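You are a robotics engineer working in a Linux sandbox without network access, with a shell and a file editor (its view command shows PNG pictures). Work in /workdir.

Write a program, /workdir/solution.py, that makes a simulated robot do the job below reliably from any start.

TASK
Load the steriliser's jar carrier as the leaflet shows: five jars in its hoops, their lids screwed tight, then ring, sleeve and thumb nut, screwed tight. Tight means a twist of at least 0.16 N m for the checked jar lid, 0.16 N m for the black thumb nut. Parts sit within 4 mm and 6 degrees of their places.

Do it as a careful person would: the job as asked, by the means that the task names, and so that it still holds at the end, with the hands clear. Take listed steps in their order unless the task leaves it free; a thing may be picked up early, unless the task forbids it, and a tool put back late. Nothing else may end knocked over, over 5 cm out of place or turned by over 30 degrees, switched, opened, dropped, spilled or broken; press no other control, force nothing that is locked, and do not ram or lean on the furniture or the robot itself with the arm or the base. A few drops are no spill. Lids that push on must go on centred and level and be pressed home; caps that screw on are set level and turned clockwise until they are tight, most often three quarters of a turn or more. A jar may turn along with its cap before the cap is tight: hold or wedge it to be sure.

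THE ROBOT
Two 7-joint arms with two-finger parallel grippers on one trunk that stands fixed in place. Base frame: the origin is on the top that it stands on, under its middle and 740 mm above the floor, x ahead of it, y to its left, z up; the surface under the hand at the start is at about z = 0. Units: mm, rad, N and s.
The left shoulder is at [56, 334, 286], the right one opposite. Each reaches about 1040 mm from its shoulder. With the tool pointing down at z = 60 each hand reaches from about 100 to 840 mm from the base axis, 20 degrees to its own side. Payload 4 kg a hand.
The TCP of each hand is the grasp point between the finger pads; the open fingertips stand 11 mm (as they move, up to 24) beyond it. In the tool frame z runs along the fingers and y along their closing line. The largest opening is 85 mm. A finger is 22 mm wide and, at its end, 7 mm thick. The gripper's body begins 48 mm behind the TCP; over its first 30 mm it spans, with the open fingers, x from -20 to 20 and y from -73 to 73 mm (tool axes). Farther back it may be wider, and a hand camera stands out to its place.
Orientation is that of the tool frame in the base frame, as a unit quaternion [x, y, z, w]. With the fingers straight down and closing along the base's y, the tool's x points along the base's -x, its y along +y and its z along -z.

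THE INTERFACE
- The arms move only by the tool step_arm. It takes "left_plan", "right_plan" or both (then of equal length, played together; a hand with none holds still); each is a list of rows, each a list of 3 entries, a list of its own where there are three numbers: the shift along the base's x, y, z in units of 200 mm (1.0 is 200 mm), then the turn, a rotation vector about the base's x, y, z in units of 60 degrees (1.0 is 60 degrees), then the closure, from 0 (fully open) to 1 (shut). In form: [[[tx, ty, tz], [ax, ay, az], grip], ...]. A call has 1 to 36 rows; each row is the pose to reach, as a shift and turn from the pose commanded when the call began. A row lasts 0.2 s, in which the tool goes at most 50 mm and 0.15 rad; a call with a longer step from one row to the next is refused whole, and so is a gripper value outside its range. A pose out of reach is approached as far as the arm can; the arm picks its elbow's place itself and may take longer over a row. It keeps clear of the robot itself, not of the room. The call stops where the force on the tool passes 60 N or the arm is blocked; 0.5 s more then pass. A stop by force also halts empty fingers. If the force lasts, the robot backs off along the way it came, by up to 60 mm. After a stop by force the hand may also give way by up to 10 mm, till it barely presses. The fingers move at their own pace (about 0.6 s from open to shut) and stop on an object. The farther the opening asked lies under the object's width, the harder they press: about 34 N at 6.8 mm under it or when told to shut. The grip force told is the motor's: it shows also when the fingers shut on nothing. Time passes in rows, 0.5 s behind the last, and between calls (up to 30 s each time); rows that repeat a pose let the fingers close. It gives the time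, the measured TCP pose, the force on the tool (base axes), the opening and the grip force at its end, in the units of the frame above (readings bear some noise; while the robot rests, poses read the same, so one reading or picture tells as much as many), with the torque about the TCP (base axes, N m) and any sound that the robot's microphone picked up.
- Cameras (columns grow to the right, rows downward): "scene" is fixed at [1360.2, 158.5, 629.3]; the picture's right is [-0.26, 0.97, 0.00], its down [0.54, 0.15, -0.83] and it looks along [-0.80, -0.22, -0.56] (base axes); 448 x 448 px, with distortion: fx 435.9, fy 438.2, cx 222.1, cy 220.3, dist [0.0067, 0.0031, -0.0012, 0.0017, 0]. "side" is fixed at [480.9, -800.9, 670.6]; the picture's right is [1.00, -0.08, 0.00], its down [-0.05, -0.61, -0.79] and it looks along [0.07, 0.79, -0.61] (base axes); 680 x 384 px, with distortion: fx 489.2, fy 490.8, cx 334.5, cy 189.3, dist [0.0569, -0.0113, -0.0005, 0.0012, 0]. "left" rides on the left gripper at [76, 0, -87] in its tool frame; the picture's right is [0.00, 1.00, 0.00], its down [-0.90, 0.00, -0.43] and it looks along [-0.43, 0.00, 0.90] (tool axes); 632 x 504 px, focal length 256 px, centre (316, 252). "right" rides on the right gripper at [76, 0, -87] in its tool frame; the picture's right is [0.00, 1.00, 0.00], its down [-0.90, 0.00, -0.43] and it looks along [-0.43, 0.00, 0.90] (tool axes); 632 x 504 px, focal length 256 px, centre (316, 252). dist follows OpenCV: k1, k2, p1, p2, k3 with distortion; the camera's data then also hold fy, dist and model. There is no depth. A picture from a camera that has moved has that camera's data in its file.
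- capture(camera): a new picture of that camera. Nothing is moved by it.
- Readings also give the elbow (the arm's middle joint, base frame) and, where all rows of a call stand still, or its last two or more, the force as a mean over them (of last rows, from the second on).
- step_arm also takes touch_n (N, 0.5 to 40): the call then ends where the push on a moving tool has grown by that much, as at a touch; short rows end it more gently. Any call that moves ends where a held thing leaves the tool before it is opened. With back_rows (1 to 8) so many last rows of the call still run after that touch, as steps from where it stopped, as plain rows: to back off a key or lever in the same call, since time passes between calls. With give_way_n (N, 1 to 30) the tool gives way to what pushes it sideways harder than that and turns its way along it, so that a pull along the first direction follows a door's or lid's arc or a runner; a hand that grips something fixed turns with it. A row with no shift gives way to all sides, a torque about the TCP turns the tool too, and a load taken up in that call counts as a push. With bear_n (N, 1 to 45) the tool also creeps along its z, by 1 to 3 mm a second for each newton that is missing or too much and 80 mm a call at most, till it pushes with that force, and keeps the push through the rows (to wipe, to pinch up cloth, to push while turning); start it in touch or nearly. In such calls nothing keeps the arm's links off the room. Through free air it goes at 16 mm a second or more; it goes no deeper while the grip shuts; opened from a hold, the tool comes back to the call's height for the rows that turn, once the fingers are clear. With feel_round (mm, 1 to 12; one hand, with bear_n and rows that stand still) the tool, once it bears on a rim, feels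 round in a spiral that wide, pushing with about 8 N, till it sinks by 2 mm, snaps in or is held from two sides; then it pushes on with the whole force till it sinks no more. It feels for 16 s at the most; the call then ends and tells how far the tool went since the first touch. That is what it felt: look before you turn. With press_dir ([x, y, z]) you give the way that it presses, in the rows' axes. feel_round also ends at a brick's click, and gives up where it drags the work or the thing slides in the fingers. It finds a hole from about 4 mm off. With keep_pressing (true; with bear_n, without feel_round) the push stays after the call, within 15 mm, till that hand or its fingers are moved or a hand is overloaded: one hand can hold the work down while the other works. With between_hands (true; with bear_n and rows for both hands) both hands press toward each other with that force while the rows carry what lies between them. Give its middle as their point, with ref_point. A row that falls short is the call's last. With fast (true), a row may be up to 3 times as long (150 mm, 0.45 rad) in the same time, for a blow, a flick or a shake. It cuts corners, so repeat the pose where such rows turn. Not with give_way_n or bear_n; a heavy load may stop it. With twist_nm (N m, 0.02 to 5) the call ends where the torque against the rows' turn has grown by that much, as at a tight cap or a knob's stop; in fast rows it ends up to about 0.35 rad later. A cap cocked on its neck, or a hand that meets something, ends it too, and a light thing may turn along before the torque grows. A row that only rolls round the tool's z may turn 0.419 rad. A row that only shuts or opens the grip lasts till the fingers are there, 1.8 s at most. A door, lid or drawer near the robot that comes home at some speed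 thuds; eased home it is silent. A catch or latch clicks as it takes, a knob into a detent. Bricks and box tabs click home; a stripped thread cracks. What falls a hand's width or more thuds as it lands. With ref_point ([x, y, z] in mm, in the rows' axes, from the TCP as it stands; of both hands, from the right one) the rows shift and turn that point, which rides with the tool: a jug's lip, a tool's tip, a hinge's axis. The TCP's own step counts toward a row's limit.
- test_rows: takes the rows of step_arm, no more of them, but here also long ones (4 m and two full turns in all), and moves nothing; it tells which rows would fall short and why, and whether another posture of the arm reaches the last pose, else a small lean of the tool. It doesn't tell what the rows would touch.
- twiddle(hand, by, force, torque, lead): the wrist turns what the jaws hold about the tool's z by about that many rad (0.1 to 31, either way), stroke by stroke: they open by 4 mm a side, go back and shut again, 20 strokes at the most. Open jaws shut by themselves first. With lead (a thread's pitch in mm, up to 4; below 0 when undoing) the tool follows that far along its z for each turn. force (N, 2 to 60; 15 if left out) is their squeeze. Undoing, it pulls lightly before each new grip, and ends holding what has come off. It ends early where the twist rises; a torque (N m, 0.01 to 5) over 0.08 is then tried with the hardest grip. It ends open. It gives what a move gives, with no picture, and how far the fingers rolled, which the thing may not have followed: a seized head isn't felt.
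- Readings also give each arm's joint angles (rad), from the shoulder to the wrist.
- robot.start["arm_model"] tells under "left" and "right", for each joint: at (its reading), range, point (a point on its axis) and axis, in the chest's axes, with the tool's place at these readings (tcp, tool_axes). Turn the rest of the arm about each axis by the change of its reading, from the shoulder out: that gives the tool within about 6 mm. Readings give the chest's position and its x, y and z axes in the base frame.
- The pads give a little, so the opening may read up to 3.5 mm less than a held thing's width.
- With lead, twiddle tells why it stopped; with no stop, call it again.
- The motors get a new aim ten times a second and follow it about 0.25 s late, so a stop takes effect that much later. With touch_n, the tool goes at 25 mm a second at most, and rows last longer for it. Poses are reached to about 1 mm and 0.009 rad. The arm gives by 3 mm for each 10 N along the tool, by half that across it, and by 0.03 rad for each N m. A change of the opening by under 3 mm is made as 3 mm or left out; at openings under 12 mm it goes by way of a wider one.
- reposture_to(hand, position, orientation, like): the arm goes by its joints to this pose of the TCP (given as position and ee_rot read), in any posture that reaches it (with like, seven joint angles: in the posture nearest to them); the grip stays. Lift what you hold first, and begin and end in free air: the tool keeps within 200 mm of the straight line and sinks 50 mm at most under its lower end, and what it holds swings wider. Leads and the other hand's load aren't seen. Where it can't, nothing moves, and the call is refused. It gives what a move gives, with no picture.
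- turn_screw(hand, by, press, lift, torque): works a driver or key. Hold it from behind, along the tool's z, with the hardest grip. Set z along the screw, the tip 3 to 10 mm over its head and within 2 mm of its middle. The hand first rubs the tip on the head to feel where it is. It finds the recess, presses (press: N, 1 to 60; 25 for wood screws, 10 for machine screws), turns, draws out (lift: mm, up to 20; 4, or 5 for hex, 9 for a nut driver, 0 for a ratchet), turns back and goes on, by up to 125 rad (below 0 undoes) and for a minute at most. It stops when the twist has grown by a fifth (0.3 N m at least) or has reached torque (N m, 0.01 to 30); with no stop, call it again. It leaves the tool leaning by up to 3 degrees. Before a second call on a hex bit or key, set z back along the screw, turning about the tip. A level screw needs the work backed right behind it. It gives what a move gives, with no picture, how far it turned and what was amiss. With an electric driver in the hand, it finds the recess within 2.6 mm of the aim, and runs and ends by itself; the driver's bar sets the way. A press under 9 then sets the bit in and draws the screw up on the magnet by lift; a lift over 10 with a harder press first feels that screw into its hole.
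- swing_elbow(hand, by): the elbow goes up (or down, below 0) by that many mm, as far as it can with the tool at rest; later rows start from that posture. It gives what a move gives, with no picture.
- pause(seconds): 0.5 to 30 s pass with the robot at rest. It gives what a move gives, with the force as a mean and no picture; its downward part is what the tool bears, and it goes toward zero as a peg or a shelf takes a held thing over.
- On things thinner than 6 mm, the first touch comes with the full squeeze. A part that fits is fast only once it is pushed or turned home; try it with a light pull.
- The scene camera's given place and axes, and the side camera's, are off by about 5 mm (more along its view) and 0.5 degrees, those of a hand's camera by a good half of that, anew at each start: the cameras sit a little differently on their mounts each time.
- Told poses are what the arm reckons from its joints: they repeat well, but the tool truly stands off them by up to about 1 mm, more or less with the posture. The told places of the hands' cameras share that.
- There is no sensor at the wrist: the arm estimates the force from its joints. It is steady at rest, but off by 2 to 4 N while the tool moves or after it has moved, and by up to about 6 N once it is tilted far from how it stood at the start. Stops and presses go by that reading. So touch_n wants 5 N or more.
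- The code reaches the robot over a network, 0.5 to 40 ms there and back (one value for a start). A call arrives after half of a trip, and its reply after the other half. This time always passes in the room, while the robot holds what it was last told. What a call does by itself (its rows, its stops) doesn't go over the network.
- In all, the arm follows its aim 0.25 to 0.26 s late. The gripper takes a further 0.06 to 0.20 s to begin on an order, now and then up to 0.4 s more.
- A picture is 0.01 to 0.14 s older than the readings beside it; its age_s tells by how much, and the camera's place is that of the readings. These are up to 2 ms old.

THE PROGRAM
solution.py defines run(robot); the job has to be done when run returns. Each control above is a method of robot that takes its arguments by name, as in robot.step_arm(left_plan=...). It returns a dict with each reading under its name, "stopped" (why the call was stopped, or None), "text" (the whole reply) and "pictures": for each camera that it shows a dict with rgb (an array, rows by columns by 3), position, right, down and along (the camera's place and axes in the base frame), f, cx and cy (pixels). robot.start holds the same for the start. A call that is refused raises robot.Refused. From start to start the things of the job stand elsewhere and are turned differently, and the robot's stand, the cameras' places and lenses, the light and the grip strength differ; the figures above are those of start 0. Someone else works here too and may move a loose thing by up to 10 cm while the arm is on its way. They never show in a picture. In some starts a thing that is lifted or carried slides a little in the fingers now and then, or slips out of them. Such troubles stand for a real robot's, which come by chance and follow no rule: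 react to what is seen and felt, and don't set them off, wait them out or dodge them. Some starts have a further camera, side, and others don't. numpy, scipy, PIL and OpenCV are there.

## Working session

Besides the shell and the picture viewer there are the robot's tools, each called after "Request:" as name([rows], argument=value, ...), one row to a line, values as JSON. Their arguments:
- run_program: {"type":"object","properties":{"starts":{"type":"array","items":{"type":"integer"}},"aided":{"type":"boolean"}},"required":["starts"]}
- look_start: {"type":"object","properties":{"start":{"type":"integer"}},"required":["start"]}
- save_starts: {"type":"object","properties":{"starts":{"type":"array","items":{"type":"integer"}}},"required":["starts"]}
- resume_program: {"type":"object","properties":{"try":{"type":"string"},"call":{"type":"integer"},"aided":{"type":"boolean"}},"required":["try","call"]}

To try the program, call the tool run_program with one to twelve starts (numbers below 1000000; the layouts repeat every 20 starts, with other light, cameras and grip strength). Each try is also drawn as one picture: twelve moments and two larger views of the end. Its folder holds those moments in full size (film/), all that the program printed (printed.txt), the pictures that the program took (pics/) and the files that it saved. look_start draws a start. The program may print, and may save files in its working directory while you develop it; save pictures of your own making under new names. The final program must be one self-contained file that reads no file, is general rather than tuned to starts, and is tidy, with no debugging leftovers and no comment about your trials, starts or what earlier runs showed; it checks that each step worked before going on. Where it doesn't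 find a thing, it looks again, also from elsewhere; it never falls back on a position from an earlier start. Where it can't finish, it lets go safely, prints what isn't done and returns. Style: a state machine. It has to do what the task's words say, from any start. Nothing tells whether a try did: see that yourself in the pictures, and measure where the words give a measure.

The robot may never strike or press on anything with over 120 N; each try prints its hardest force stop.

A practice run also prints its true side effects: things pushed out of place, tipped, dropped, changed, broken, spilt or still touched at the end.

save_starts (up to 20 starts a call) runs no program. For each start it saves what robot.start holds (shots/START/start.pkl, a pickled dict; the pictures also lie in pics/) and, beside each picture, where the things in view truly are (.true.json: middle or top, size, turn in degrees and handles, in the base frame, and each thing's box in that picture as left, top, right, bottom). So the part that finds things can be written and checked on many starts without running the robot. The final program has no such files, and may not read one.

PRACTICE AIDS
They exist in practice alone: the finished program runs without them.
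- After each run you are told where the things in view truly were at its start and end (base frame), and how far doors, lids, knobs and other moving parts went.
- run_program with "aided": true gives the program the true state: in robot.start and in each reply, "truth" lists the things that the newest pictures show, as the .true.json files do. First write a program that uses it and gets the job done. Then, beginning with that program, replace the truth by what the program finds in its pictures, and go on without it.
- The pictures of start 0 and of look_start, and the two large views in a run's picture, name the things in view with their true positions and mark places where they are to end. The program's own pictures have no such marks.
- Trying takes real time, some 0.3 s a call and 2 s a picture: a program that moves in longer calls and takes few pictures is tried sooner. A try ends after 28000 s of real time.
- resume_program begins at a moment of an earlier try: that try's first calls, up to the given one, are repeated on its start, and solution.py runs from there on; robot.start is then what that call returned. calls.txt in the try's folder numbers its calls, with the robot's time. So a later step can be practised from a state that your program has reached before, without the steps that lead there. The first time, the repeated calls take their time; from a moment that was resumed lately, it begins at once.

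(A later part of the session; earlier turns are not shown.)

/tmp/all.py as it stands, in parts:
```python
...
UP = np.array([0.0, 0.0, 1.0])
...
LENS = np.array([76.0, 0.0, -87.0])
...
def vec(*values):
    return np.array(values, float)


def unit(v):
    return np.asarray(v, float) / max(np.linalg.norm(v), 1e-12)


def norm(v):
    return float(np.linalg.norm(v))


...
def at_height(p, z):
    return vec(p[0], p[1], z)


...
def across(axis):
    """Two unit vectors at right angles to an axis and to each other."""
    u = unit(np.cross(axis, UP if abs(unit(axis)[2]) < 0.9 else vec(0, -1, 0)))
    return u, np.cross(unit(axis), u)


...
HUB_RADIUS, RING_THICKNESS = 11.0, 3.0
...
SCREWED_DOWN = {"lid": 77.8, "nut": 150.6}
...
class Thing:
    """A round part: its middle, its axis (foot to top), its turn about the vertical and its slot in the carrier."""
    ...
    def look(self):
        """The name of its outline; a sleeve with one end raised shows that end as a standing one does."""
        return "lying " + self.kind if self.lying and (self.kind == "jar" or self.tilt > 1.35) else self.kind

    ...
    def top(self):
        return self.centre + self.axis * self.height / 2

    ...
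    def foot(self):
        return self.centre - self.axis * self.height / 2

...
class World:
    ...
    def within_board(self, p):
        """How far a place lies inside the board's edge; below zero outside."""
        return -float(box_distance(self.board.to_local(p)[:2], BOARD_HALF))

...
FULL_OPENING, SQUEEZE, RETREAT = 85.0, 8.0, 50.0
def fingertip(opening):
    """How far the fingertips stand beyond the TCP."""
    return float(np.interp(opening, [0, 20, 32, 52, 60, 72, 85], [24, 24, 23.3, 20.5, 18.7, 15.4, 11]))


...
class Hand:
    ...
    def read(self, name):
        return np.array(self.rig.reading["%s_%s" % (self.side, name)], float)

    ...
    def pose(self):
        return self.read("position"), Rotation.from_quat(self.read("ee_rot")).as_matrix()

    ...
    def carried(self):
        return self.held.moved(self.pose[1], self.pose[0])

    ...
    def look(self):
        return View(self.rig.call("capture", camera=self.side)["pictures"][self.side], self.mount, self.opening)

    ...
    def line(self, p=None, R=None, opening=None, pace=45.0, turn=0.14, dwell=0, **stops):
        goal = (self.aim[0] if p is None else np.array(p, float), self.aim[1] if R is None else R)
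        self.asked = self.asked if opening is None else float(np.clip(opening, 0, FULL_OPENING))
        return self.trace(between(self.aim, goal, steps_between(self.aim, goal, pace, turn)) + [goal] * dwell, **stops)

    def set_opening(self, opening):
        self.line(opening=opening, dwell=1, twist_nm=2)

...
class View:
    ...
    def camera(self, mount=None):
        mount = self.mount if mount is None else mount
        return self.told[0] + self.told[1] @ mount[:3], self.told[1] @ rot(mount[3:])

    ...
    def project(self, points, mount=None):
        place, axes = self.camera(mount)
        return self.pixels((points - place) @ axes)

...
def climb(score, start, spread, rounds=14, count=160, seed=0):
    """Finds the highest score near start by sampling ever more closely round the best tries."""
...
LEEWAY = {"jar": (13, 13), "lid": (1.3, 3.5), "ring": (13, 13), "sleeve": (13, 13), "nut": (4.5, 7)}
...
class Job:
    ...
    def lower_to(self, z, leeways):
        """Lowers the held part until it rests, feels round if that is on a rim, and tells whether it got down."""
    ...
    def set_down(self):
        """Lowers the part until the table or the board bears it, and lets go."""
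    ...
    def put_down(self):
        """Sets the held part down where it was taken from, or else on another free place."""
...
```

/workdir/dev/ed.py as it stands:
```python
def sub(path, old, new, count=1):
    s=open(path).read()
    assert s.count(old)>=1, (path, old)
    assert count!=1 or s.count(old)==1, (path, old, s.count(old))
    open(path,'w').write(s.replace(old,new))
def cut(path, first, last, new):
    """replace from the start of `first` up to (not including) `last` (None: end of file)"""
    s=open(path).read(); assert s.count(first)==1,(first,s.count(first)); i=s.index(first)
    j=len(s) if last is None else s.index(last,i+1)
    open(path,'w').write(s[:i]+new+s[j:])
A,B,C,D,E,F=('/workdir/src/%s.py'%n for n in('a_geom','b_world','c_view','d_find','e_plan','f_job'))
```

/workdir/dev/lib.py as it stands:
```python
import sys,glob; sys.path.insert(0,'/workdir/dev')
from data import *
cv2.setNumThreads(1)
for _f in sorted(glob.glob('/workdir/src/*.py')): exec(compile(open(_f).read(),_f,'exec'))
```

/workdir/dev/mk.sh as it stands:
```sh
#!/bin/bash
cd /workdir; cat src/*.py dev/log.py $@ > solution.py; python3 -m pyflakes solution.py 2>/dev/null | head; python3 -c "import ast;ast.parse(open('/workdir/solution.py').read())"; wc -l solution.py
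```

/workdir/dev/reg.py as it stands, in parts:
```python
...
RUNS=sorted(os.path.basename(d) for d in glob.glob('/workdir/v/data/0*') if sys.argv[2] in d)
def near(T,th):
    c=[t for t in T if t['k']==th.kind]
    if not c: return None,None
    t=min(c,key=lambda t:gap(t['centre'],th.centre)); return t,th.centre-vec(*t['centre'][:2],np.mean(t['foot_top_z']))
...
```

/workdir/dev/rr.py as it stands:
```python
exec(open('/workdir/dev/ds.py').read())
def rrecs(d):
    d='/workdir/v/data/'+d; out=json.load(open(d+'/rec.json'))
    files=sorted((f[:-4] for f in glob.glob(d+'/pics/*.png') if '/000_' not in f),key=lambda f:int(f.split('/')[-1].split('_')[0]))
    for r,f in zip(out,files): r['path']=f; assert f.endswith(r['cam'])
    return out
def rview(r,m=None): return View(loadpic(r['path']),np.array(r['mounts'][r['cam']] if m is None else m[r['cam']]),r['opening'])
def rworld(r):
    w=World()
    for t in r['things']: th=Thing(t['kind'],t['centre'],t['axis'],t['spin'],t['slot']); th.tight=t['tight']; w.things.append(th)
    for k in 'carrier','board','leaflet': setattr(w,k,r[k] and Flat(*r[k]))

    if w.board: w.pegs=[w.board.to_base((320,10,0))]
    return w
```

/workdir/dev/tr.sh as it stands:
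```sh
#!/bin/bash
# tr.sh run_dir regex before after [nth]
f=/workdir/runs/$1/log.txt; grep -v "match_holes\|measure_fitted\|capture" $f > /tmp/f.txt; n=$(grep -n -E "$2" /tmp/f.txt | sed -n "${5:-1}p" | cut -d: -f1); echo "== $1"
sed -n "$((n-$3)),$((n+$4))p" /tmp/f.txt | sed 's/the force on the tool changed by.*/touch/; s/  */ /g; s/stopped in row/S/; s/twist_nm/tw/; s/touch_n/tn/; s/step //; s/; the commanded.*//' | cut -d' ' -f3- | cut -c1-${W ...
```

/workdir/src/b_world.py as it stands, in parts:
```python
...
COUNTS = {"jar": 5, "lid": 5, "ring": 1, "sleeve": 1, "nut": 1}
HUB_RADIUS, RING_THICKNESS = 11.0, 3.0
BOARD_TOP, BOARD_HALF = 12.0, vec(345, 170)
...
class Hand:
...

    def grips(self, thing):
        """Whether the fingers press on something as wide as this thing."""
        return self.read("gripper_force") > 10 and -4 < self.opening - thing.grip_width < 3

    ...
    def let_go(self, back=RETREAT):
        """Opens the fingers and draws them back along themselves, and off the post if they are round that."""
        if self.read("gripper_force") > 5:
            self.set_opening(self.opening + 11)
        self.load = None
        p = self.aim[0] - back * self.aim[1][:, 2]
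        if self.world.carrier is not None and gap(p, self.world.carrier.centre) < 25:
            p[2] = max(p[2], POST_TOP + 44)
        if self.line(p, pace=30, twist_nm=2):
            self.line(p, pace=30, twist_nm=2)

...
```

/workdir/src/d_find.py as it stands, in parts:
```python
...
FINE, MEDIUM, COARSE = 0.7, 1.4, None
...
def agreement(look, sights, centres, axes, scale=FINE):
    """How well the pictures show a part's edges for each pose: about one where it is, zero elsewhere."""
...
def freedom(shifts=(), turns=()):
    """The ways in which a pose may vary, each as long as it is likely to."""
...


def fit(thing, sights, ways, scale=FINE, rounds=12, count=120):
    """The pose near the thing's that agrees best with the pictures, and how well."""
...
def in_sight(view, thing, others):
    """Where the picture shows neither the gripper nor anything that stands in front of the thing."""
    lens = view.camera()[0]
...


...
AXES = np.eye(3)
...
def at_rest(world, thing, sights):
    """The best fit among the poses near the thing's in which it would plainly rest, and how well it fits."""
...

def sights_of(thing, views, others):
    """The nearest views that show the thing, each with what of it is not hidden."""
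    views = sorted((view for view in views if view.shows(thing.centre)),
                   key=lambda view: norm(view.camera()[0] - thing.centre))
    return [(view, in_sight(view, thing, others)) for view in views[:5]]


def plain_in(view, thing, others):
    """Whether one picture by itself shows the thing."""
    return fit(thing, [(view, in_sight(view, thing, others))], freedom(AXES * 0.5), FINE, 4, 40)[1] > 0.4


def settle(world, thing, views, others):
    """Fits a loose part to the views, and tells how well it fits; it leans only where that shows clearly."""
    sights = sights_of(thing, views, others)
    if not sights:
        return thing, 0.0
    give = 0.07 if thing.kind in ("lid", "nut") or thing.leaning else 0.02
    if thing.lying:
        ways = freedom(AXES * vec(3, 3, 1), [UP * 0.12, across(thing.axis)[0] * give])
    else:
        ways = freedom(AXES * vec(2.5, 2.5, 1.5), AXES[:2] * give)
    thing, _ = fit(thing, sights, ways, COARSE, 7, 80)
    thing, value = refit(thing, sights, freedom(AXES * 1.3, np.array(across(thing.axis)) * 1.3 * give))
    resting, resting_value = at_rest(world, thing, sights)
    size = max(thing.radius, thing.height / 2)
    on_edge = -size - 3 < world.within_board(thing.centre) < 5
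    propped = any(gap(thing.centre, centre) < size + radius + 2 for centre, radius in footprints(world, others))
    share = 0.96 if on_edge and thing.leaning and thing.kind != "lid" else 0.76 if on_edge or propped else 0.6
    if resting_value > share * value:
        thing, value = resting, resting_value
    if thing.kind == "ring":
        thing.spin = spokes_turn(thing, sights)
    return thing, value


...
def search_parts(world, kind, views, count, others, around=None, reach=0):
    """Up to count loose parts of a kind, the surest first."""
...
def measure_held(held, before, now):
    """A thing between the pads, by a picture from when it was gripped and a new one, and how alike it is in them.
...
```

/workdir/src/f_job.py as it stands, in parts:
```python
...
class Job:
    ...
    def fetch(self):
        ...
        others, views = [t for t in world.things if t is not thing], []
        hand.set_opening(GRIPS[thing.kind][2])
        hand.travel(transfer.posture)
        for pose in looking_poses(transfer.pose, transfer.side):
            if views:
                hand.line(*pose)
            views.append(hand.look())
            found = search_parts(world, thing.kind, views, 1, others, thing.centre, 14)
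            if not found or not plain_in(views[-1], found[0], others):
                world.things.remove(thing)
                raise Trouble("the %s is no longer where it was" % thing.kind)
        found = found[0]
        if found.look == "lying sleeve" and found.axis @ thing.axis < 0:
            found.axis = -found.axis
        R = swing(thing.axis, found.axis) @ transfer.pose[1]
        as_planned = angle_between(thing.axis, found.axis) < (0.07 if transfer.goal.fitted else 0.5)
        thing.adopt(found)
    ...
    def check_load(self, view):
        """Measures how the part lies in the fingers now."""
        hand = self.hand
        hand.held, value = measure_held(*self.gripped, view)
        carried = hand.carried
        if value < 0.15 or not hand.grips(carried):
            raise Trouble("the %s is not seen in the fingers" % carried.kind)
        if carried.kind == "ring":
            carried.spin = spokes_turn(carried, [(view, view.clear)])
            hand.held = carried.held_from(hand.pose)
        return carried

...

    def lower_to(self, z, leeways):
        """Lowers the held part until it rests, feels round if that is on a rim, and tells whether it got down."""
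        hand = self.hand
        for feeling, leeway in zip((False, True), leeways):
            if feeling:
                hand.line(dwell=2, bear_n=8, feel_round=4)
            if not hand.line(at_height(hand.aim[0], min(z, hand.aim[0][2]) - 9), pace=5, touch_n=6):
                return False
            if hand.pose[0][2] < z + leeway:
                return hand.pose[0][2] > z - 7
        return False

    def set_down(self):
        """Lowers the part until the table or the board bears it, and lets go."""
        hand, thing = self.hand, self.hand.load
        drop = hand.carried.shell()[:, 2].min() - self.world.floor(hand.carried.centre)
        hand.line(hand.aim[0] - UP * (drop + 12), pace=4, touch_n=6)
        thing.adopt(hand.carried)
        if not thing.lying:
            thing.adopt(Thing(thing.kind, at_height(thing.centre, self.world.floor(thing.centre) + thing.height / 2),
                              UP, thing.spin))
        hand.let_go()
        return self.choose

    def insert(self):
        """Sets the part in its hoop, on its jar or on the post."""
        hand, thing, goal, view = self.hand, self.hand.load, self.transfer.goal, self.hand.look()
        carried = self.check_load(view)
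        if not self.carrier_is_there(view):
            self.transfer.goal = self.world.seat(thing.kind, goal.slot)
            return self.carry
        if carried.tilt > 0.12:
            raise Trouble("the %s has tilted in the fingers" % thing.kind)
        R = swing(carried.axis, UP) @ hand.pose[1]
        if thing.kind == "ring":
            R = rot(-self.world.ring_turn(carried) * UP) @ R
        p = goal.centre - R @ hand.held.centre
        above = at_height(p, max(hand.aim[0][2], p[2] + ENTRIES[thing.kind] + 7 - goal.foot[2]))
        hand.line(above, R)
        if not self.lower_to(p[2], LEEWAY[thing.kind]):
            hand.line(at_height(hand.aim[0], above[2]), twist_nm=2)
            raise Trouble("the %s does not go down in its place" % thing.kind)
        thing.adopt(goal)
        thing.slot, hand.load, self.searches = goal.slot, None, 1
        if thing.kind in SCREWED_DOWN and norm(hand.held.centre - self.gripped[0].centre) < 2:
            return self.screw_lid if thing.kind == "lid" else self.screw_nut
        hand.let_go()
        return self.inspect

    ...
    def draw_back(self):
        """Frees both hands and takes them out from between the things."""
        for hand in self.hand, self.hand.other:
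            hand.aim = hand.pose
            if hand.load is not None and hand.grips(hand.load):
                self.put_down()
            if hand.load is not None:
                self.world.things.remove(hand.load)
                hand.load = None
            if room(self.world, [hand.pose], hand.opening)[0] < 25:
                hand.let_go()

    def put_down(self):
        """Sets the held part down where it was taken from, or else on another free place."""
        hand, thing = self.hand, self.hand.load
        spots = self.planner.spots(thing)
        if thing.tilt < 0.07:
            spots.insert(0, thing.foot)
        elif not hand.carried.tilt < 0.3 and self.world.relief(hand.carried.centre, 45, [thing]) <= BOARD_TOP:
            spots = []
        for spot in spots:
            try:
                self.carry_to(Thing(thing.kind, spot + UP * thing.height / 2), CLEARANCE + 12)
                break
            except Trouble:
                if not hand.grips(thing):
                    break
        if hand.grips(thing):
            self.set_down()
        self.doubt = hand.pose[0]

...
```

```bash
cd /workdir; cat > /tmp/e.py <<'E'
exec(open('/workdir/dev/ed.py').read())
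cut(F,'''    def lower_to(self, z, leeways):''','''    def set_down(self):''','''    def lower_to(self, z, leeways):
        """Lowers the held part until it rests, and feels round if that is on a rim; tells whether it went plainly."""
        hand = self.hand
        touched = hand.line(at_height(hand.aim[0], z - 9), pace=5, touch_n=6)
        if not touched or hand.pose[0][2] < z + leeways[0]:
            return touched and hand.pose[0][2] > z - 3
        hand.line(dwell=2, bear_n=8, feel_round=4)
        if hand.pose[0][2] > z + leeways[1] + 5:
            hand.line(at_height(hand.aim[0], z), pace=5, touch_n=6)
        return False

    def is_seated(self, goal):
        """Whether a picture shows the held part down in its place, though it may have given way in the fingers."""
        hand = self.hand
        hand.held = measure_held(*self.gripped, hand.look())[0]
        return -6 < hand.carried.foot[2] - goal.foot[2] < LEEWAY[goal.kind][1]

''')
sub(F,'''        if not self.lower_to(p[2], LEEWAY[thing.kind]):
            hand.line''','''        plainly = self.lower_to(p[2], LEEWAY[thing.kind])
        if not plainly and not self.is_seated(goal):
            hand.line''')
sub(F,'''        if thing.kind in SCREWED_DOWN and norm(hand.held.centre - self.gripped[0].centre) < 2:
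            return''','''        if thing.kind in SCREWED_DOWN and plainly and hand.held is self.gripped[0]:
            return''')
sub(F,'if value < 0.15 or','if value < 0.1 or')
sub(F,'(drop + 12), pace=4','(drop + 18), pace=4')
sub(F,'''            if hand.load is not None and hand.grips(hand.load):
                self.put_down()''','''            if hand.load is not None and hand.presses:
                self.put_down()''')
sub(F,'''        hand, thing = self.hand, self.hand.load
        spots = self.planner.spots(thing)
''','''        hand, thing = self.hand, self.hand.load
        if not hand.grips(thing):
            hand.take_by_its_end()
        spots = self.planner.spots(thing)
''')
sub(F,'''                if not hand.grips(thing):
                    break
        if hand.grips(thing):
            self.set_down()''','''                if not hand.presses:
                    break
        if hand.presses:
            self.set_down()''')
sub(B,'''    def grips(self, thing):''','''    def take_by_its_end(self):
        """Grips a load anew that has slid until the fingers caught a thinner part; it may hang by its very top."""
        self.set_opening(self.opening - SQUEEZE)
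        held = self.held
        hanging = held.centre + held.axis * ((UP * fingertip(self.opening) - held.top) @ held.axis)
        self.held = Thing(held.kind, hanging, held.axis, held.spin)

    @property
    def presses(self):
        return self.read("gripper_force") > 2

    def grips(self, thing):''')
sub(B,'''        if self.read("gripper_force") > 5:
            self.set_opening(self.opening + 11)
''','''        if self.presses:
            self.set_opening(max(self.opening, self.load.grip_width if self.load else 0) + 11)
            self.aim = self.pose
''')
E
python3 /tmp/e.py; dev/mk.sh; cat dev/reg2.py; grep -h "w [0-9.]* [0-9.]*" runs/029_start8[235]/log.txt | grep -o " w [0-9.]* [0-9.]*" | awk '{print int($3)}' | sort -n | uniq -c | head -20
```

```text
2396 solution.py
# regression of whole surveys on recorded runs
exec(open('/workdir/dev/reg.py').read().split('pl=[];n=0')[0])
for d in RUNS[int(sys.argv[1])::2]:
    R=rrecs(d); groups=[]
    for i,r in enumerate(R):
        if r['state']=='survey':
            if groups and groups[-1][-1]==i-1 and not (R[i-1]['pose'][2] if 'pose' in R[i-1] else rview(R[i-1]).told[0][2]-87)<225<rview(r).told[0][2]-87: groups[-1].append(i)
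            else: groups.append([i])
    for g in groups:
        if g[-1]+1>=len(R): continue
        after=R[g[-1]+1]; first=g[0]==0; w=rworld(after if first else R[g[0]]); t0=time.time()
        T={}
        for i in g:
            for t in R[i]['truth']: T[t['k'],tuple(np.round(vec(*t['centre'][:2])/6))]=t
        T=list(T.values()); vs=[rview(R[i],after['mounts']) for i in g]
        try:
            if not first:
                locate_carrier(w,vs[:-2]); track_carrier(w,vs[-2:]); read_carrier(w,vs[-2:])
            find_parts(w,vs[:6] if first else vs)
        except Trouble as e: print(d,g[0],'TROUBLE',e); continue
        c=[t for t in T if t['k']=='carrier'][-1]; bad=[]
        for th in w.things:
            t,e=near(T,th)
            if t is None or norm(e)>5 or abs(min(np.degrees(th.tilt),180-np.degrees(th.tilt))-min(t['tilt'],180-t['tilt']))>7: bad.append('%s err %s %s'%(th,e,t and t['tilt']))
        print(d[-2:],g[0],len(g),'carrier %.1f'%gap(c['centre'],w.carrier.centre),'things',len(w.things),'%.0fs'%(time.time()-t0),*bad,flush=True)
   1130 0
      1 24
      3 25
     17 26
    146 27
    125 28
      3 29
      2 35
      1 36
     35 37
    111 38
```

```bash
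cd /workdir; python3 - <<'E'
exec(open('/workdir/dev/ed.py').read())
sub(B,'self.set_opening(max(self.opening, self.load.grip_width if self.load else 0) + 11)','self.set_opening(self.opening + 11)')
E
dev/mk.sh; cat dev/reg.py; cat dev/ds.py | head -30
```

```text
2396 solution.py
# regression of the finder on recorded runs: close looks (fetch) and surveys
exec(open('/workdir/dev/rr.py').read())
import collections,time
np.set_printoptions(precision=1,suppress=True,linewidth=200)
RUNS=sorted(os.path.basename(d) for d in glob.glob('/workdir/v/data/0*') if sys.argv[2] in d)
def near(T,th):
    c=[t for t in T if t['k']==th.kind]
    if not c: return None,None
    t=min(c,key=lambda t:gap(t['centre'],th.centre)); return t,th.centre-vec(*t['centre'][:2],np.mean(t['foot_top_z']))
pl=[];n=0
for d in RUNS[int(sys.argv[1])::2]:
    R=rrecs(d)
    for i,r in enumerate(R[:-1]):
        if r['state']=='fetch' and R[i+1]['state']=='fetch' and R[i+1]['n']==r['n']+2:
            w=rworld(r); vs=[rview(r),rview(R[i+1])]; tip=vs[1].camera()[0]+np.array(R[i+1]['R'])@(vec(0,0,75)-LENS)
            th=min((t for t in w.things if not t.fitted),key=lambda t:norm(t.centre-tip)); oth=[t for t in w.things if t is not th]
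            f=search_parts(w,th.kind,vs,1,oth,th.centre,14); n+=1
            if not f: print(d,i,'not found',th); continue
            f=f[0]; t,e=near(R[i+1]['truth'],f); p=fit(f,[(vs[1],in_sight(vs[1],f,oth))],freedom(AXES*0.5),FINE,4,40)[1]; pl.append(p)
            if t and (norm(e)>2.5 or abs(min(np.degrees(f.tilt),180-np.degrees(f.tilt))-min(t['tilt'],180-t['tilt']))>5 or p<0.5): print(d,i,f,'err',e,t['tilt'],'v%.2f plain %.2f'%(f.value,p))
print(n,np.sort(pl)[:8]*100)
exec(open('/workdir/dev/lib.py').read())
def mounts(s): return pickle.load(open('/workdir/v/mount%d.pkl'%s,'rb'))
def tthing(t): 
    th=Thing(t['k'],t['centre']); th.centre[2]=np.mean(t['foot_top_z']); th.true_tilt=t['tilt']; th.tyaw=t['yaw']
    if t['tilt']>60: th.axis=heading(np.radians(t['yaw']-90))
    return th
def close(s,kind=None):
    R=recs(s); M=mounts(s)
    for a,b in zip(R,R[1:]):
        if a['t']=='far' and b['t']=='near' and kind in (None,a['tag'][1]):
            c=[t for t in b['truth']+a['truth'] if t['k']==a['tag'][1]]
            t=min(c,key=lambda t:gap(t['centre'],a['tag'][2]))
            yield tthing(t),[View(loadpic(r['path']),M[r['cam']],85) for r in (a,b)],b['truth']
```

```bash
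cd /workdir; cat > dev/pl.py <<'E'
exec(open('/workdir/dev/reg.py').read().split('pl=[];n=0')[0])
out=collections.defaultdict(list)
for d in RUNS[int(sys.argv[1])::2]:
    R=rrecs(d)
    for i,r in enumerate(R[:-1]):
        if r['state']=='fetch' and R[i+1]['state']=='fetch' and R[i+1]['n']==r['n']+2:
            w=rworld(r); vs=[rview(r),rview(R[i+1])]; tip=vs[1].camera()[0]+np.array(R[i+1]['R'])@(vec(0,0,75)-LENS)
            th=min((t for t in w.things if not t.fitted),key=lambda t:norm(t.centre-tip)); oth=[t for t in w.things if t is not th]
            f1=search_parts(w,th.kind,vs[:1],1,oth,th.centre,14); f=search_parts(w,th.kind,vs,1,oth,th.centre,14)
            if not f or not f1: print(d,i,'not found',th); continue
            f=f[0]; t,e=near(R[i+1]['truth'],f); p=[fit(f,[(v,in_sight(v,f,oth))],freedom(AXES*0.5),FINE,4,40)[1] for v in vs]
            if t is None or norm(e)>3: print(d,i,f,'err',e,'plain %.2f %.2f'%tuple(p),'moved %.1f'%norm(f.centre-f1[0].centre))
            else: out[f.look].append((*p,norm(f.centre-f1[0].centre)))
for k,v in out.items():
    v=np.array(v); print(k,len(v),'first',np.sort(v[:,0])[:4]*100,'last',np.sort(v[:,1])[:4]*100,'moved',np.sort(v[:,2])[::-1][:4])
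E
(timeout 560 python3 dev/pl.py 0 029 > /tmp/p0.txt 2>&1 & timeout 560 python3 dev/pl.py 1 029 > /tmp/p1.txt 2>&1; wait); cat /tmp/p0.txt /tmp/p1.txt
```

```text
029_start88 20 jar at (524.7, -232.4, 45.0), tilted 0 deg err [18.7 -1.4  0. ] plain 1.07 1.20 moved 2.0
jar 34 first [ 97.9 101.5 104.  104.4] last [ 97.1 100.2 101.9 103.6] moved [1.1 0.7 0.6 0.6]
lid 26 first [86.6 89.9 94.  94.3] last [90.4 92.3 93.6 94.4] moved [0.6 0.5 0.4 0.4]
ring 3 first [105.3 109.4 122.6] last [101.9 118.6 124.6] moved [0.4 0.4 0.3]
sleeve 4 first [108.  108.3 112.  112.4] last [ 91.7 106.1 112.1 112.5] moved [1.1 0.5 0.4 0.1]
nut 3 first [ 93.4  98.3 115.2] last [ 70.9 107.8 120.2] moved [0.3 0.3 0.2]
lying jar 4 first [ 99.9 121.  140.4 154.1] last [119.3 119.6 122.1 128.5] moved [0.6 0.4 0.3 0.3]
029_start83 106 nut at (855.9, 235.5, 8.5), tilted 0 deg err [-78.1   7.5   0. ] plain 1.05 0.13 moved 0.2
029_start85 20 jar at (242.9, -167.6, 45.0), tilted 0 deg err [10.9  7.4  0. ] plain 0.05 1.13 moved 11.4
029_start91 20 not found jar at (487.2, -217.7, 45.0), tilted 0 deg
029_start91 124 nut at (818.3, 139.5, 6.4), tilted 11 deg err [ 1.3 -1.5 -4.6] plain 0.92 0.94 moved 7.2
jar 37 first [92.4 92.7 94.  94. ] last [81.3 81.4 90.2 92.9] moved [0.7 0.6 0.6 0.6]
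lid 37 first [83.8 84.4 86.6 88.6] last [81.3 88.1 89.1 91. ] moved [1.6 1.3 0.9 0.8]
ring 5 first [101.7 102.  111.3 120.8] last [101.2 105.6 106.4 117.4] moved [0.5 0.2 0.1 0.1]
sleeve 7 first [80.9 90.9 92.7 98.6] last [ 73.   80.6  82.  100.3] moved [0.5 0.4 0.3 0.3]
nut 11 first [ 94.   97.2  99.5 107.5] last [ 90.  102.  102.1 103.1] moved [8.4 7.2 2.6 1. ]
```

```bash
cd /workdir; python3 - <<'E'
exec(open('/workdir/dev/ed.py').read())
sub(F,'if not found or not plain_in(views[-1], found[0], others):','if not found or not all(plain_in(view, found[0], others) for view in views):')
sub(D,'FINE, 4, 40)[1] > 0.4','FINE, 4, 40)[1] > 0.45')
E
dev/mk.sh; grep -n "nut" runs/029_start91/log.txt | cut -c1-220 | tail -22; W=150 dev/tr.sh 029_start91 "STATE fetch left nut" 0 40
```

```text
2396 solution.py
91:  118   search_parts nut at (818.9, 142.9, 8.5), tilted 0 deg v0.20 
323:  221   search_parts nut at (814.0, 141.1, 14.5), tilted 35 deg v0.27 
1272: 1731 STATE fetch left nut at (814.0, 141.1, 14.5), tilted 35 deg -> nut at (667.2, 132.0, 20.5), tilted 0 deg slot None lean 45
1277: 1737   search_parts nut at (815.1, 142.3, 12.2), tilted 18 deg v0.50 err[-1.9 1.3 1.2] tilt21
1280: 1739   search_parts nut at (818.3, 139.5, 6.4), tilted 11 deg v0.42 err[1.3 -1.5 -4.6] tilt21
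1348: 1779   search_parts nut at (813.9, 142.1, 14.9), tilted 37 deg v0.28 
1351: 1785 STATE fetch left nut at (813.9, 142.1, 14.9), tilted 37 deg -> nut at (667.2, 132.0, 20.5), tilted 0 deg slot None lean 45
1355: 1789   search_parts nut at (817.0, 142.0, 8.5), tilted 0 deg v0.42 err[0.0 1.0 -2.5] tilt21
1358: 1791   search_parts nut at (816.8, 141.2, 10.9), tilted 15 deg v0.43 err[-0.2 0.2 -0.1] tilt21
1360: 1792 STATE fetch left nut at (816.8, 141.2, 10.9), tilted 15 deg -> nut at (667.2, 132.0, 20.5), tilted 0 deg slot None lean 45
1364: 1797   search_parts nut at (815.7, 139.0, 16.9), tilted 23 deg v0.59 err[-1.3 -2.0 5.9] tilt21
1367: 1799   search_parts nut at (816.9, 141.5, 9.0), tilted 16 deg v0.55 err[-0.1 0.5 -2.0] tilt21
1371: 1806 STATE fetch right nut at (816.9, 141.5, 9.0), tilted 16 deg -> nut at (667.2, 132.0, 20.5), tilted 0 deg slot None lean 60
1376: 1812   search_parts nut at (817.7, 144.1, 5.7), tilted 25 deg v0.51 err[0.7 3.1 -5.3] tilt21
1379: 1814   search_parts nut at (815.3, 141.5, 12.0), tilted 22 deg v0.50 err[-1.7 0.5 1.0] tilt21
1409: 1849 STATE fetch left nut at (667.5, 132.1, 20.5), tilted 0 deg -> nut at (462.9, -9.2, 167.5), tilted 0 deg slot 0 lean 0
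1413: 1856   search_parts nut at (668.5, 133.7, 20.5), tilted 0 deg v0.67 err[-0.5 0.7 0.0] tilt0
1416: 1857   search_parts nut at (668.1, 133.3, 20.5), tilted 0 deg v0.53 err[-0.9 0.3 0.0] tilt0
1425: 1867   measure_held nut at (463.0, -9.6, 192.1), tilted 0 deg v0.39 d[0.0 0.0 0.0] err[-1.0 -0.6 -0.4] tilt0
1430: 1872 STATE screw_nut 
1439: 2239   is_down nut True
== 029_start91
STATE fetch left nut at (814.0, 141.1, 14.5), tilted 35 deg -> nut at (667.2, 132.0, 20.5), tilted 0 deg slot None lean 45
#654 l t1047 [485.8 -51.2 214.7] yaw -120 tilt 0.1 Fz 0.4 Tz -0.25 w 50.0 0.0 tw=2 
#655 repo l t1051 [764.2 184.3 215.4] yaw -144 tilt 13.7 Fz -0.9 Tz -0.44 w 50.0 0.1 
#656 repo l t1052 [764.3 184.4 135.0] yaw -144 tilt 13.7 Fz 0.1 Tz -0.35 w 50.0 0.1 
search_parts nut at (815.1, 142.3, 12.2), tilted 18 deg v0.50 err[-1.9 1.3 1.2] tilt21
#658 l t1053 [802.4 146.1 89.1] yaw -144 tilt 13.6 Fz -0.2 Tz -0.19 w 50.0 0.0 
search_parts nut at (818.3, 139.5, 6.4), tilted 11 deg v0.42 err[1.3 -1.5 -4.6] tilt21
STATE choose 
STATE survey 
#660 repo l t1059 [432.3 251.3 320.2] yaw 142 tilt 7.8 Fz 0.1 Tz -0.3 w 50.0 0.1 
#662 repo l t1067 [583.6 313.1 320.0] yaw -60 tilt 11.8 Fz 0.7 Tz -0.14 w 50.0 0.0 
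#664 repo l t1069 [602.1 128.6 320.3] yaw -96 tilt 0.1 Fz 0.8 Tz -0.22 w 50.0 0.1 
#666 repo l t1072 [299.1 500.1 410.2] yaw -34 tilt 0.1 Fz 0.1 Tz -0.31 w 50.0 0.0 DQ 0.14 
#667 repo r t1079 [425.9 -290.8 320.6] yaw -169 tilt 8.0 Fz 0.3 Tz -0.21 w 63.6 0.1 
#669 repo r t1086 [629.8 -228.9 320.3] yaw 52 tilt 10.1 Fz 0.5 Tz -0.26 w 63.6 0.1 
#671 repo r t1088 [519.6 -51.2 319.5] yaw 81 tilt 0.0 Fz -0.3 Tz -0.3 w 63.6 0.0 
#673 repo r t1091 [508.0 8.6 214.9] yaw 80 tilt 0.1 Fz 0.6 Tz -0.14 w 63.6 0.1 
#675 r t1092 [424.9 23.2 215.5] yaw 80 tilt 0.0 Fz 0.7 Tz -0.27 w 63.6 0.1 
search_parts nut at (813.9, 142.1, 14.9), tilted 37 deg v0.28 
STATE choose 
#677 repo r t1098 [299.8 -499.7 410.4] yaw 35 tilt 0.1 Fz 0.1 Tz -0.24 w 63.6 0.1 DQ 0.17 
STATE fetch left nut at (813.9, 142.1, 14.9), tilted 37 deg -> nut at (667.2, 132.0, 20.5), tilted 0 deg slot None lean 45
#678 l t1099 [299.7 500.0 410.0] yaw -34 tilt 0.2 Fz 0.1 Tz -0.31 w 50.0 0.1 tw=2 
#679 repo l t1104 [792.2 136.3 150.5] yaw -156 tilt 24.0 Fz 0.1 Tz -0.44 w 50.0 0.1 
search_parts nut at (817.0, 142.0, 8.5), tilted 0 deg v0.42 err[0.0 1.0 -2.5] tilt21
#681 l t1105 [795.4 162.7 84.8] yaw -156 tilt 24.1 Fz -0.1 Tz -0.3 w 50.0 0.0 
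search_parts nut at (816.8, 141.2, 10.9), tilted 15 deg v0.43 err[-0.2 0.2 -0.1] tilt21
STATE choose 
STATE fetch left nut at (816.8, 141.2, 10.9), tilted 15 deg -> nut at (667.2, 132.0, 20.5), tilted 0 deg slot None lean 45
#683 l t1107 [795.2 163.2 84.6] yaw -156 tilt 24.0 Fz -0.8 Tz -0.37 w 50.0 0.1 tw=2 
#684 repo l t1110 [792.7 75.3 128.3] yaw -140 tilt 31.1 Fz 0.0 Tz -0.24 w 50.0 0.1 
search_parts nut at (815.7, 139.0, 16.9), tilted 23 deg v0.59 err[-1.3 -2.0 5.9] tilt21
#686 l t1112 [789.4 125.5 77.6] yaw -140 tilt 31.1 Fz -0.3 Tz -0.23 w 50.0 0.0 
search_parts nut at (816.9, 141.5, 9.0), tilted 16 deg v0.55 err[-0.1 0.5 -2.0] tilt21
STATE choose 
#688 repo l t1116 [608.2 459.8 291.0] yaw -82 tilt 16.9 Fz -0.1 Tz -0.15 w 50.0 0.0 
#689 repo l t1118 [300.2 500.2 409.2] yaw -34 tilt 0.2 Fz 0.1 Tz -0.41 w 50.0 0.1 
STATE fetch right nut at (816.9, 141.5, 9.0), tilted 16 deg -> nut at (667.2, 132.0, 20.5), tilted 0 deg slot None lean 60
#690 r t1119 [299.9 -499.7 410.3] yaw 35 tilt 0.1 Fz -0.1 Tz -0.22 w 50.4 0.1 tw=2 
#691 repo r t1122 [660.5 -425.2 276.9] yaw 124 tilt 26.7 Fz 0.5 Tz 0.04 w 50.4 0.1 
#692 repo r t1125 [776.8 54.9 108.4] yaw -143 tilt 43.4 Fz 1.3 Tz -0.07 w 50.4 0.1 
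```

```bash
cd /workdir; cat > /tmp/vn.py <<'E'
exec(open('/workdir/dev/rr.py').read())
R=rrecs('029_start91'); tiles=[]
for i,r in enumerate(R):
    if r['state']=='fetch' and i>122:
        t=[t for t in r['truth'] if t['k']=='nut']
        if t and t[0]['tilt']>5:
            v=rview(r); c=vec(*t[0]['centre'][:2],np.mean(t[0]['foot_top_z'])); u,w=v.project(c).astype(int)
            if len(tiles)==0: print(t[0], rworld(r).within_board(c))
            if 60<w<440: tiles.append(cv2.resize(v.rgb[w-55:w+55,u-55:u+55].astype(np.uint8),None,fx=3.2,fy=3.2,interpolation=cv2.INTER_CUBIC))
tiles=(tiles+[0*tiles[0]]*8)[:8]
cv2.imwrite('/workdir/v/a.png',np.vstack([np.hstack(tiles[:4]),np.hstack(tiles[4:8])])[...,::-1])
E
python3 /tmp/vn.py
```

```text
{'name': 'black thumb nut', 'centre': [817.0, 141.0, 11.0], 'size': [32.0, 32.0, 17.0], 'yaw': 84.0, 'tilt': 21, 'foot_top_z': [-5.0, 27.0], 'k': 'nut'} -12.32564539930712
```

View /workdir/v/a.png

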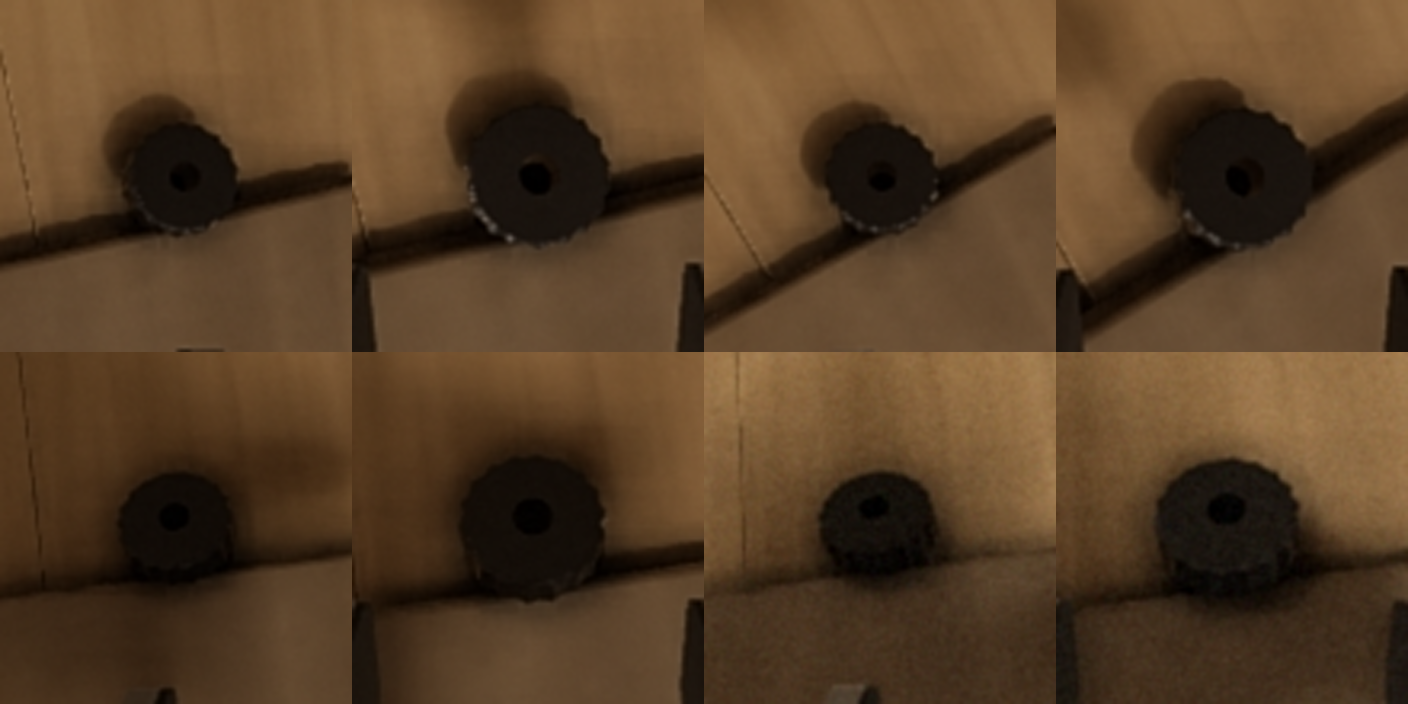

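```bash
cd /workdir; ls v/data | tr '\n' ' '; cat > dev/lean.py <<'E'
exec(open('/workdir/dev/reg.py').read().split('pl=[];n=0')[0])
for d in RUNS[int(sys.argv[1])::2]:
    R=rrecs(d)
    for i,r in enumerate(R[:-1]):
        if r['state']=='fetch' and R[i+1]['state']=='fetch' and R[i+1]['n']==r['n']+2:
            w=rworld(r); pose=np.array(R[i+1]['R']); tip=np.array(R[i+1]['pose'])+pose@vec(0,0,75) if 'pose' in R[i+1] else None
            if tip is None: continue
            th=min((t for t in w.things if not t.fitted),key=lambda t:norm(t.centre-tip)); oth=[t for t in w.things if t is not th]
            t,e=near(R[i+1]['truth'],th)
            if t is None or not 4<t['tilt']%90<86: continue
            vs=[rview(r),rview(R[i+1])]; s=''
            for k in 1,2:
                f=search_parts(w,th.kind,vs[:k],1,oth,th.centre,14)
                s+=' | none' if not f else ' | err %s tilt %.0f v%.2f'%(near([t],f[0])[1],np.degrees(f[0].tilt),f[0].value)
            print(d,i,th.kind,t['tilt'],s,flush=True)
E
(timeout 560 python3 dev/lean.py 0 02 > /tmp/p0.txt 2>&1 & timeout 560 python3 dev/lean.py 1 02 > /tmp/p1.txt 2>&1; wait); cat /tmp/p0.txt /tmp/p1.txt
```

```text
028_start63 028_start64 028_start65 028_start67 028_start72 028_start74 028_start75 028_start76 028_start78 028_start79 029_start80 029_start81 029_start82 029_start83 029_start84 029_start85 029_start86 029_start87 029_start88 029_start89 029_start90 029_start91 029_start86 70 lid 17  | err [-0.  -0.1 -0.4] tilt 17 v0.54 | err [-0.2 -0.1 -0.4] tilt 17 v0.56
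029_start88 92 lid 17  | err [-0.4 -0.1  0.2] tilt 17 v0.33 | err [-0.4 -0.1  0.2] tilt 17 v0.43
029_start89 91 lid 22  | err [ 0.8  0.1 -0.2] tilt 21 v0.34 | err [ 0.2 -0.2 -0. ] tilt 22 v0.32
029_start91 80 lid 20  | err [-0.3  0.9  0.2] tilt 20 v0.33 | err [-0.2  1.1  1.8] tilt 30 v0.52
029_start91 82 lid 20  | err [-0.6  1.1  0.3] tilt 20 v0.31 | err [-0.6  1.5  0.4] tilt 20 v0.38
029_start91 124 nut 21  | err [-1.9  1.3  1.2] tilt 18 v0.50 | err [ 1.3 -1.5 -4.6] tilt 11 v0.42
029_start91 134 nut 21  | err [ 0.   1.  -2.5] tilt 0 v0.42 | err [-0.2  0.2 -0.1] tilt 15 v0.43
029_start91 136 nut 21  | err [-1.3 -2.   5.9] tilt 23 v0.59 | err [-0.1  0.5 -2. ] tilt 16 v0.55
029_start91 138 nut 21  | err [ 0.7  3.1 -5.3] tilt 25 v0.51 | err [-1.7  0.5  1. ] tilt 22 v0.50
```

```bash
cd /workdir; cp -r src v/src_029b; cat > /tmp/e.py <<'E'
exec(open('/workdir/dev/ed.py').read())
sub(B,'HUB_RADIUS, RING_THICKNESS = 11.0, 3.0','HUB_RADIUS, RING_THICKNESS, COLLAR_RADIUS = 11.0, 3.0, 8.5')
sub(D,'''def sights_of(thing, views, others):''','''def on_its_collar(world, nut, sights):
    """The best fit near a leaning nut's pose in which its collar touches the ground, and how well it fits."""
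    floor = world.floor(nut.foot + COLLAR_RADIUS * unit(at_height(nut.axis, 0)))

    def poses(tries):
        axes = Rotation.from_rotvec(tries[:, 2:] @ across(nut.axis)).apply(nut.axis)
        z = floor + COLLAR_RADIUS * np.hypot(*axes[:, :2].T) + nut.height / 2 * axes[:, 2]
        return np.column_stack([tries[:, :2], z]), axes

    best, value = climb(lambda tries: agreement("nut", sights, *poses(tries)), (*nut.centre[:2], 0, 0),
                        (2, 2, 0.1, 0.1), 10, 80)
    return Thing("nut", *(column[0] for column in poses(best[None]))), value


def sights_of(thing, views, others):''')
sub(D,'''    resting, resting_value = at_rest(world, thing, sights)
''','''    if thing.kind == "nut":
        thing, value = on_its_collar(world, thing, sights)
    resting, resting_value = at_rest(world, thing, sights)
''')
E
python3 /tmp/e.py; dev/mk.sh; python3 dev/lean.py 1 029_start9
```

```text
2412 solution.py
029_start91 80 lid 20  | err [-0.3  0.9  0.2] tilt 20 v0.33 | err [-0.2  1.1  1.8] tilt 30 v0.52
029_start91 82 lid 20  | err [-0.6  1.1  0.3] tilt 20 v0.31 | err [-0.6  1.5  0.4] tilt 20 v0.38
029_start91 124 nut 21  | err [-1.8  0.4 -0.1] tilt 20 v0.50 | err [ 1.7 -0.4 -0.8] tilt 13 v0.43
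029_start91 134 nut 21  | err [-0.7  0.3 -0.3] tilt 18 v0.48 | err [-0.7  0.  -0.2] tilt 18 v0.45
029_start91 136 nut 21  | err [-0.8 -0.5 -0. ] tilt 21 v0.58 | err [-0.2  0.3 -0.3] tilt 17 v0.55
029_start91 138 nut 21  | err [-0.6  0.3  0.3] tilt 25 v0.49 | err [-1.4  0.8 -0. ] tilt 21 v0.51
```

```bash
cd /workdir; cat dev/par.sh; cat dev/mock.py | head -120
```

```text
#!/bin/bash
export OMP_NUM_THREADS=1 OPENBLAS_NUM_THREADS=1
python3 $1 $(seq 20 29) > /tmp/a.txt 2>&1 & python3 $1 $(seq 30 39) > /tmp/b.txt 2>&1; wait; cat /tmp/a.txt /tmp/b.txt | sed 's/  */ /g'
exec(open('/workdir/dev/q1.py').read().replace("__name__=='__main__'","False"))
class Mock:
    class Refused(Exception): pass
    def __init__(s,n):
        s.start=pickle.load(open('/workdir/shots/%d/start.pkl'%n,'rb')); s.w,_=make(n); s.t=0; s.n=0; s.warn=[]
    def rep(s,H,q,w=None,f=None,stopped=None,**k):
        p,R,_,_=H.chain.forward(q); d=H.side+'_'; s.n+=1
        r={d+'position':p[0],d+'ee_rot':Rotation.from_matrix(R[0]).as_quat(),d+'joint angles':np.array(q),'stopped':stopped}
        if w is not None: r[d+'gripper_width']=w; r[d+'gripper_force']=f
        r.update({d+a:b for a,b in k.items()}); return r
    def reposture_to(s,hand,position,orientation,like):
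        H=s.job.rig.hands[hand=='right']; s.t+=1+3*np.abs(H.joints-like).max(); return s.rep(H,np.array(like))
    def pause(s,seconds): return {'stopped':None}
    def twiddle(s,hand,**k): H=s.job.rig.hands[hand=='right']; return s.rep(H,H.joints,47,0,'rose to the torque asked for')
    def step_arm(s,left_plan=None,right_plan=None,**k):
        H=s.job.rig.hands[left_plan is None]; rows=left_plan or right_plan; p0,R0=H.aim; q=H.joints; last=(p0,R0); st=None
        for sh,tu,g in rows:
            pose=(p0+200*np.array(sh),rot(np.array(tu)*np.pi/3)@R0); d=rotvec(pose[1]@last[1].T)
            assert norm(pose[0]-last[0])<=50 and (norm(d)<=0.15 or norm(d)<=.419 and norm(np.cross(d,R0[:,2]))<0.005),(pose,last); last=pose
            q1,ok=H.chain.refine(q,*pose,15)
            if ok[0] and H.chain.slack(q1)[0]>0: q=q1[0]
            else: s.warn.append('REACH %s'%s.now); break
        s.t+=0.5+0.2*len(rows); w=85*(1-g); f=0
        if k.get('touch_n')==6: q=H.chain.refine(q,last[0]+UP*{'insert':9,'set_down':12}.get(s.now,6),last[1])[0][0]; st='force changed'
        for t in s.job.world.things:
            tip=last[0]+last[1][:,2]*16
            if w<t.grip_width and norm(np.cross(tip-t.centre,t.axis))<15 and abs((tip-t.centre)@t.axis)<t.height/2+3 and abs(w+8-t.grip_width)<3.5: w=t.grip_width; f=34
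        if H.load is not None and w<H.load.grip_width: w=H.load.grip_width; f=34
        return s.rep(H,q,w,f,st,wrist_force=[0,0,0],torque=[0,0,0.5*(f>0 and H is s.job.hand)])
def _parts(world,views):
    if not world.things: world.things=M.w.things
def _furn(world,views): world.board,world.leaflet,world.pegs=M.w.board,M.w.leaflet,M.w.pegs
def _loc(world,views): world.carrier=M.w.carrier
find_parts,find_furniture,locate_carrier=_parts,_furn,_loc
track_carrier=read_carrier=lambda *a:None
carrier_shows=lambda *a:True
measure_fitted=lambda w,t,v:(t,1)
calibrate=lambda v,c:c
search_parts=lambda w,k,v,c,o,around,r:[Thing(k,M.job.thing.centre,M.job.thing.axis,M.job.thing.spin)]
measure_held=lambda t,v,R:(t,1)
plain_in=lambda *a:True
spokes_turn=lambda r,s:r.spin
Hand.look=lambda self:types.SimpleNamespace(mount=self.mount,clear=None)
for _n in 'survey inspect choose fetch carry set_down insert screw_lid back_off hold_jar shift_carrier tighten_lid turn_ring screw_nut recover leave'.split():
    def _w(name,f):
        def g(self): M.now=name; M.seq.append(name[:2]+self.hand.side[0].upper()); return f(self)
        g.__name__=name; setattr(Job,name,g)
    _w(_n,getattr(Job,_n))
import collections,io,contextlib
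if __name__=='__main__':
  for s in map(int,sys.argv[1:]):
    t0=time.time(); M=Mock(s%20); M.seq=[]; M.job=Job(M); out=io.StringIO()
    with contextlib.redirect_stdout(out): M.job.run()
    msgs=collections.Counter(l for l in out.getvalue().split('\n') if l and 'is loaded' not in l)
    print(s%20,'sim %.0f cpu %.0f tr %d'%(M.t,time.time()-t0,M.job.transfers),M.warn[:3] or '',dict(msgs) or '',flush=True)
```

```bash
cd /workdir; sed -i "s/'set_down':12/'set_down':18/" dev/mock.py; python3 dev/mock.py 20 30; cat src/*.py > /tmp/all.py; python3 dev/undef.py /tmp/all.py; awk 'length>120' /tmp/all.py
```

```text
0 sim 922 cpu 30 tr 18  
10 sim 945 cpu 30 tr 19  
UNDEFINED self in top
unused local outer hand_spheres
unused local inner hand_spheres
unused local elbow link_spheres
unused local wrist link_spheres
unused local foot link_spheres
unused local turn between
unused local grip trace
unused local p trace
unused local R trace
unused local level route
unused local path pieces
unused local y beside_fingers
unused local tip beside_fingers
unused local centre beside
unused local axis beside
unused local radius beside
unused local half beside
unused local holes misses
unused local lens in_sight
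unused local sights candidates
unused local least search_parts
unused local shell path
unused local ways clamp
unused local crossed clamp
unused local slant clamp
unused local shoulder laying
unused local yaw hover_over
unused globals {'Outline', 'run'}
unused attrs {'value'}
undefined attrs set()
```

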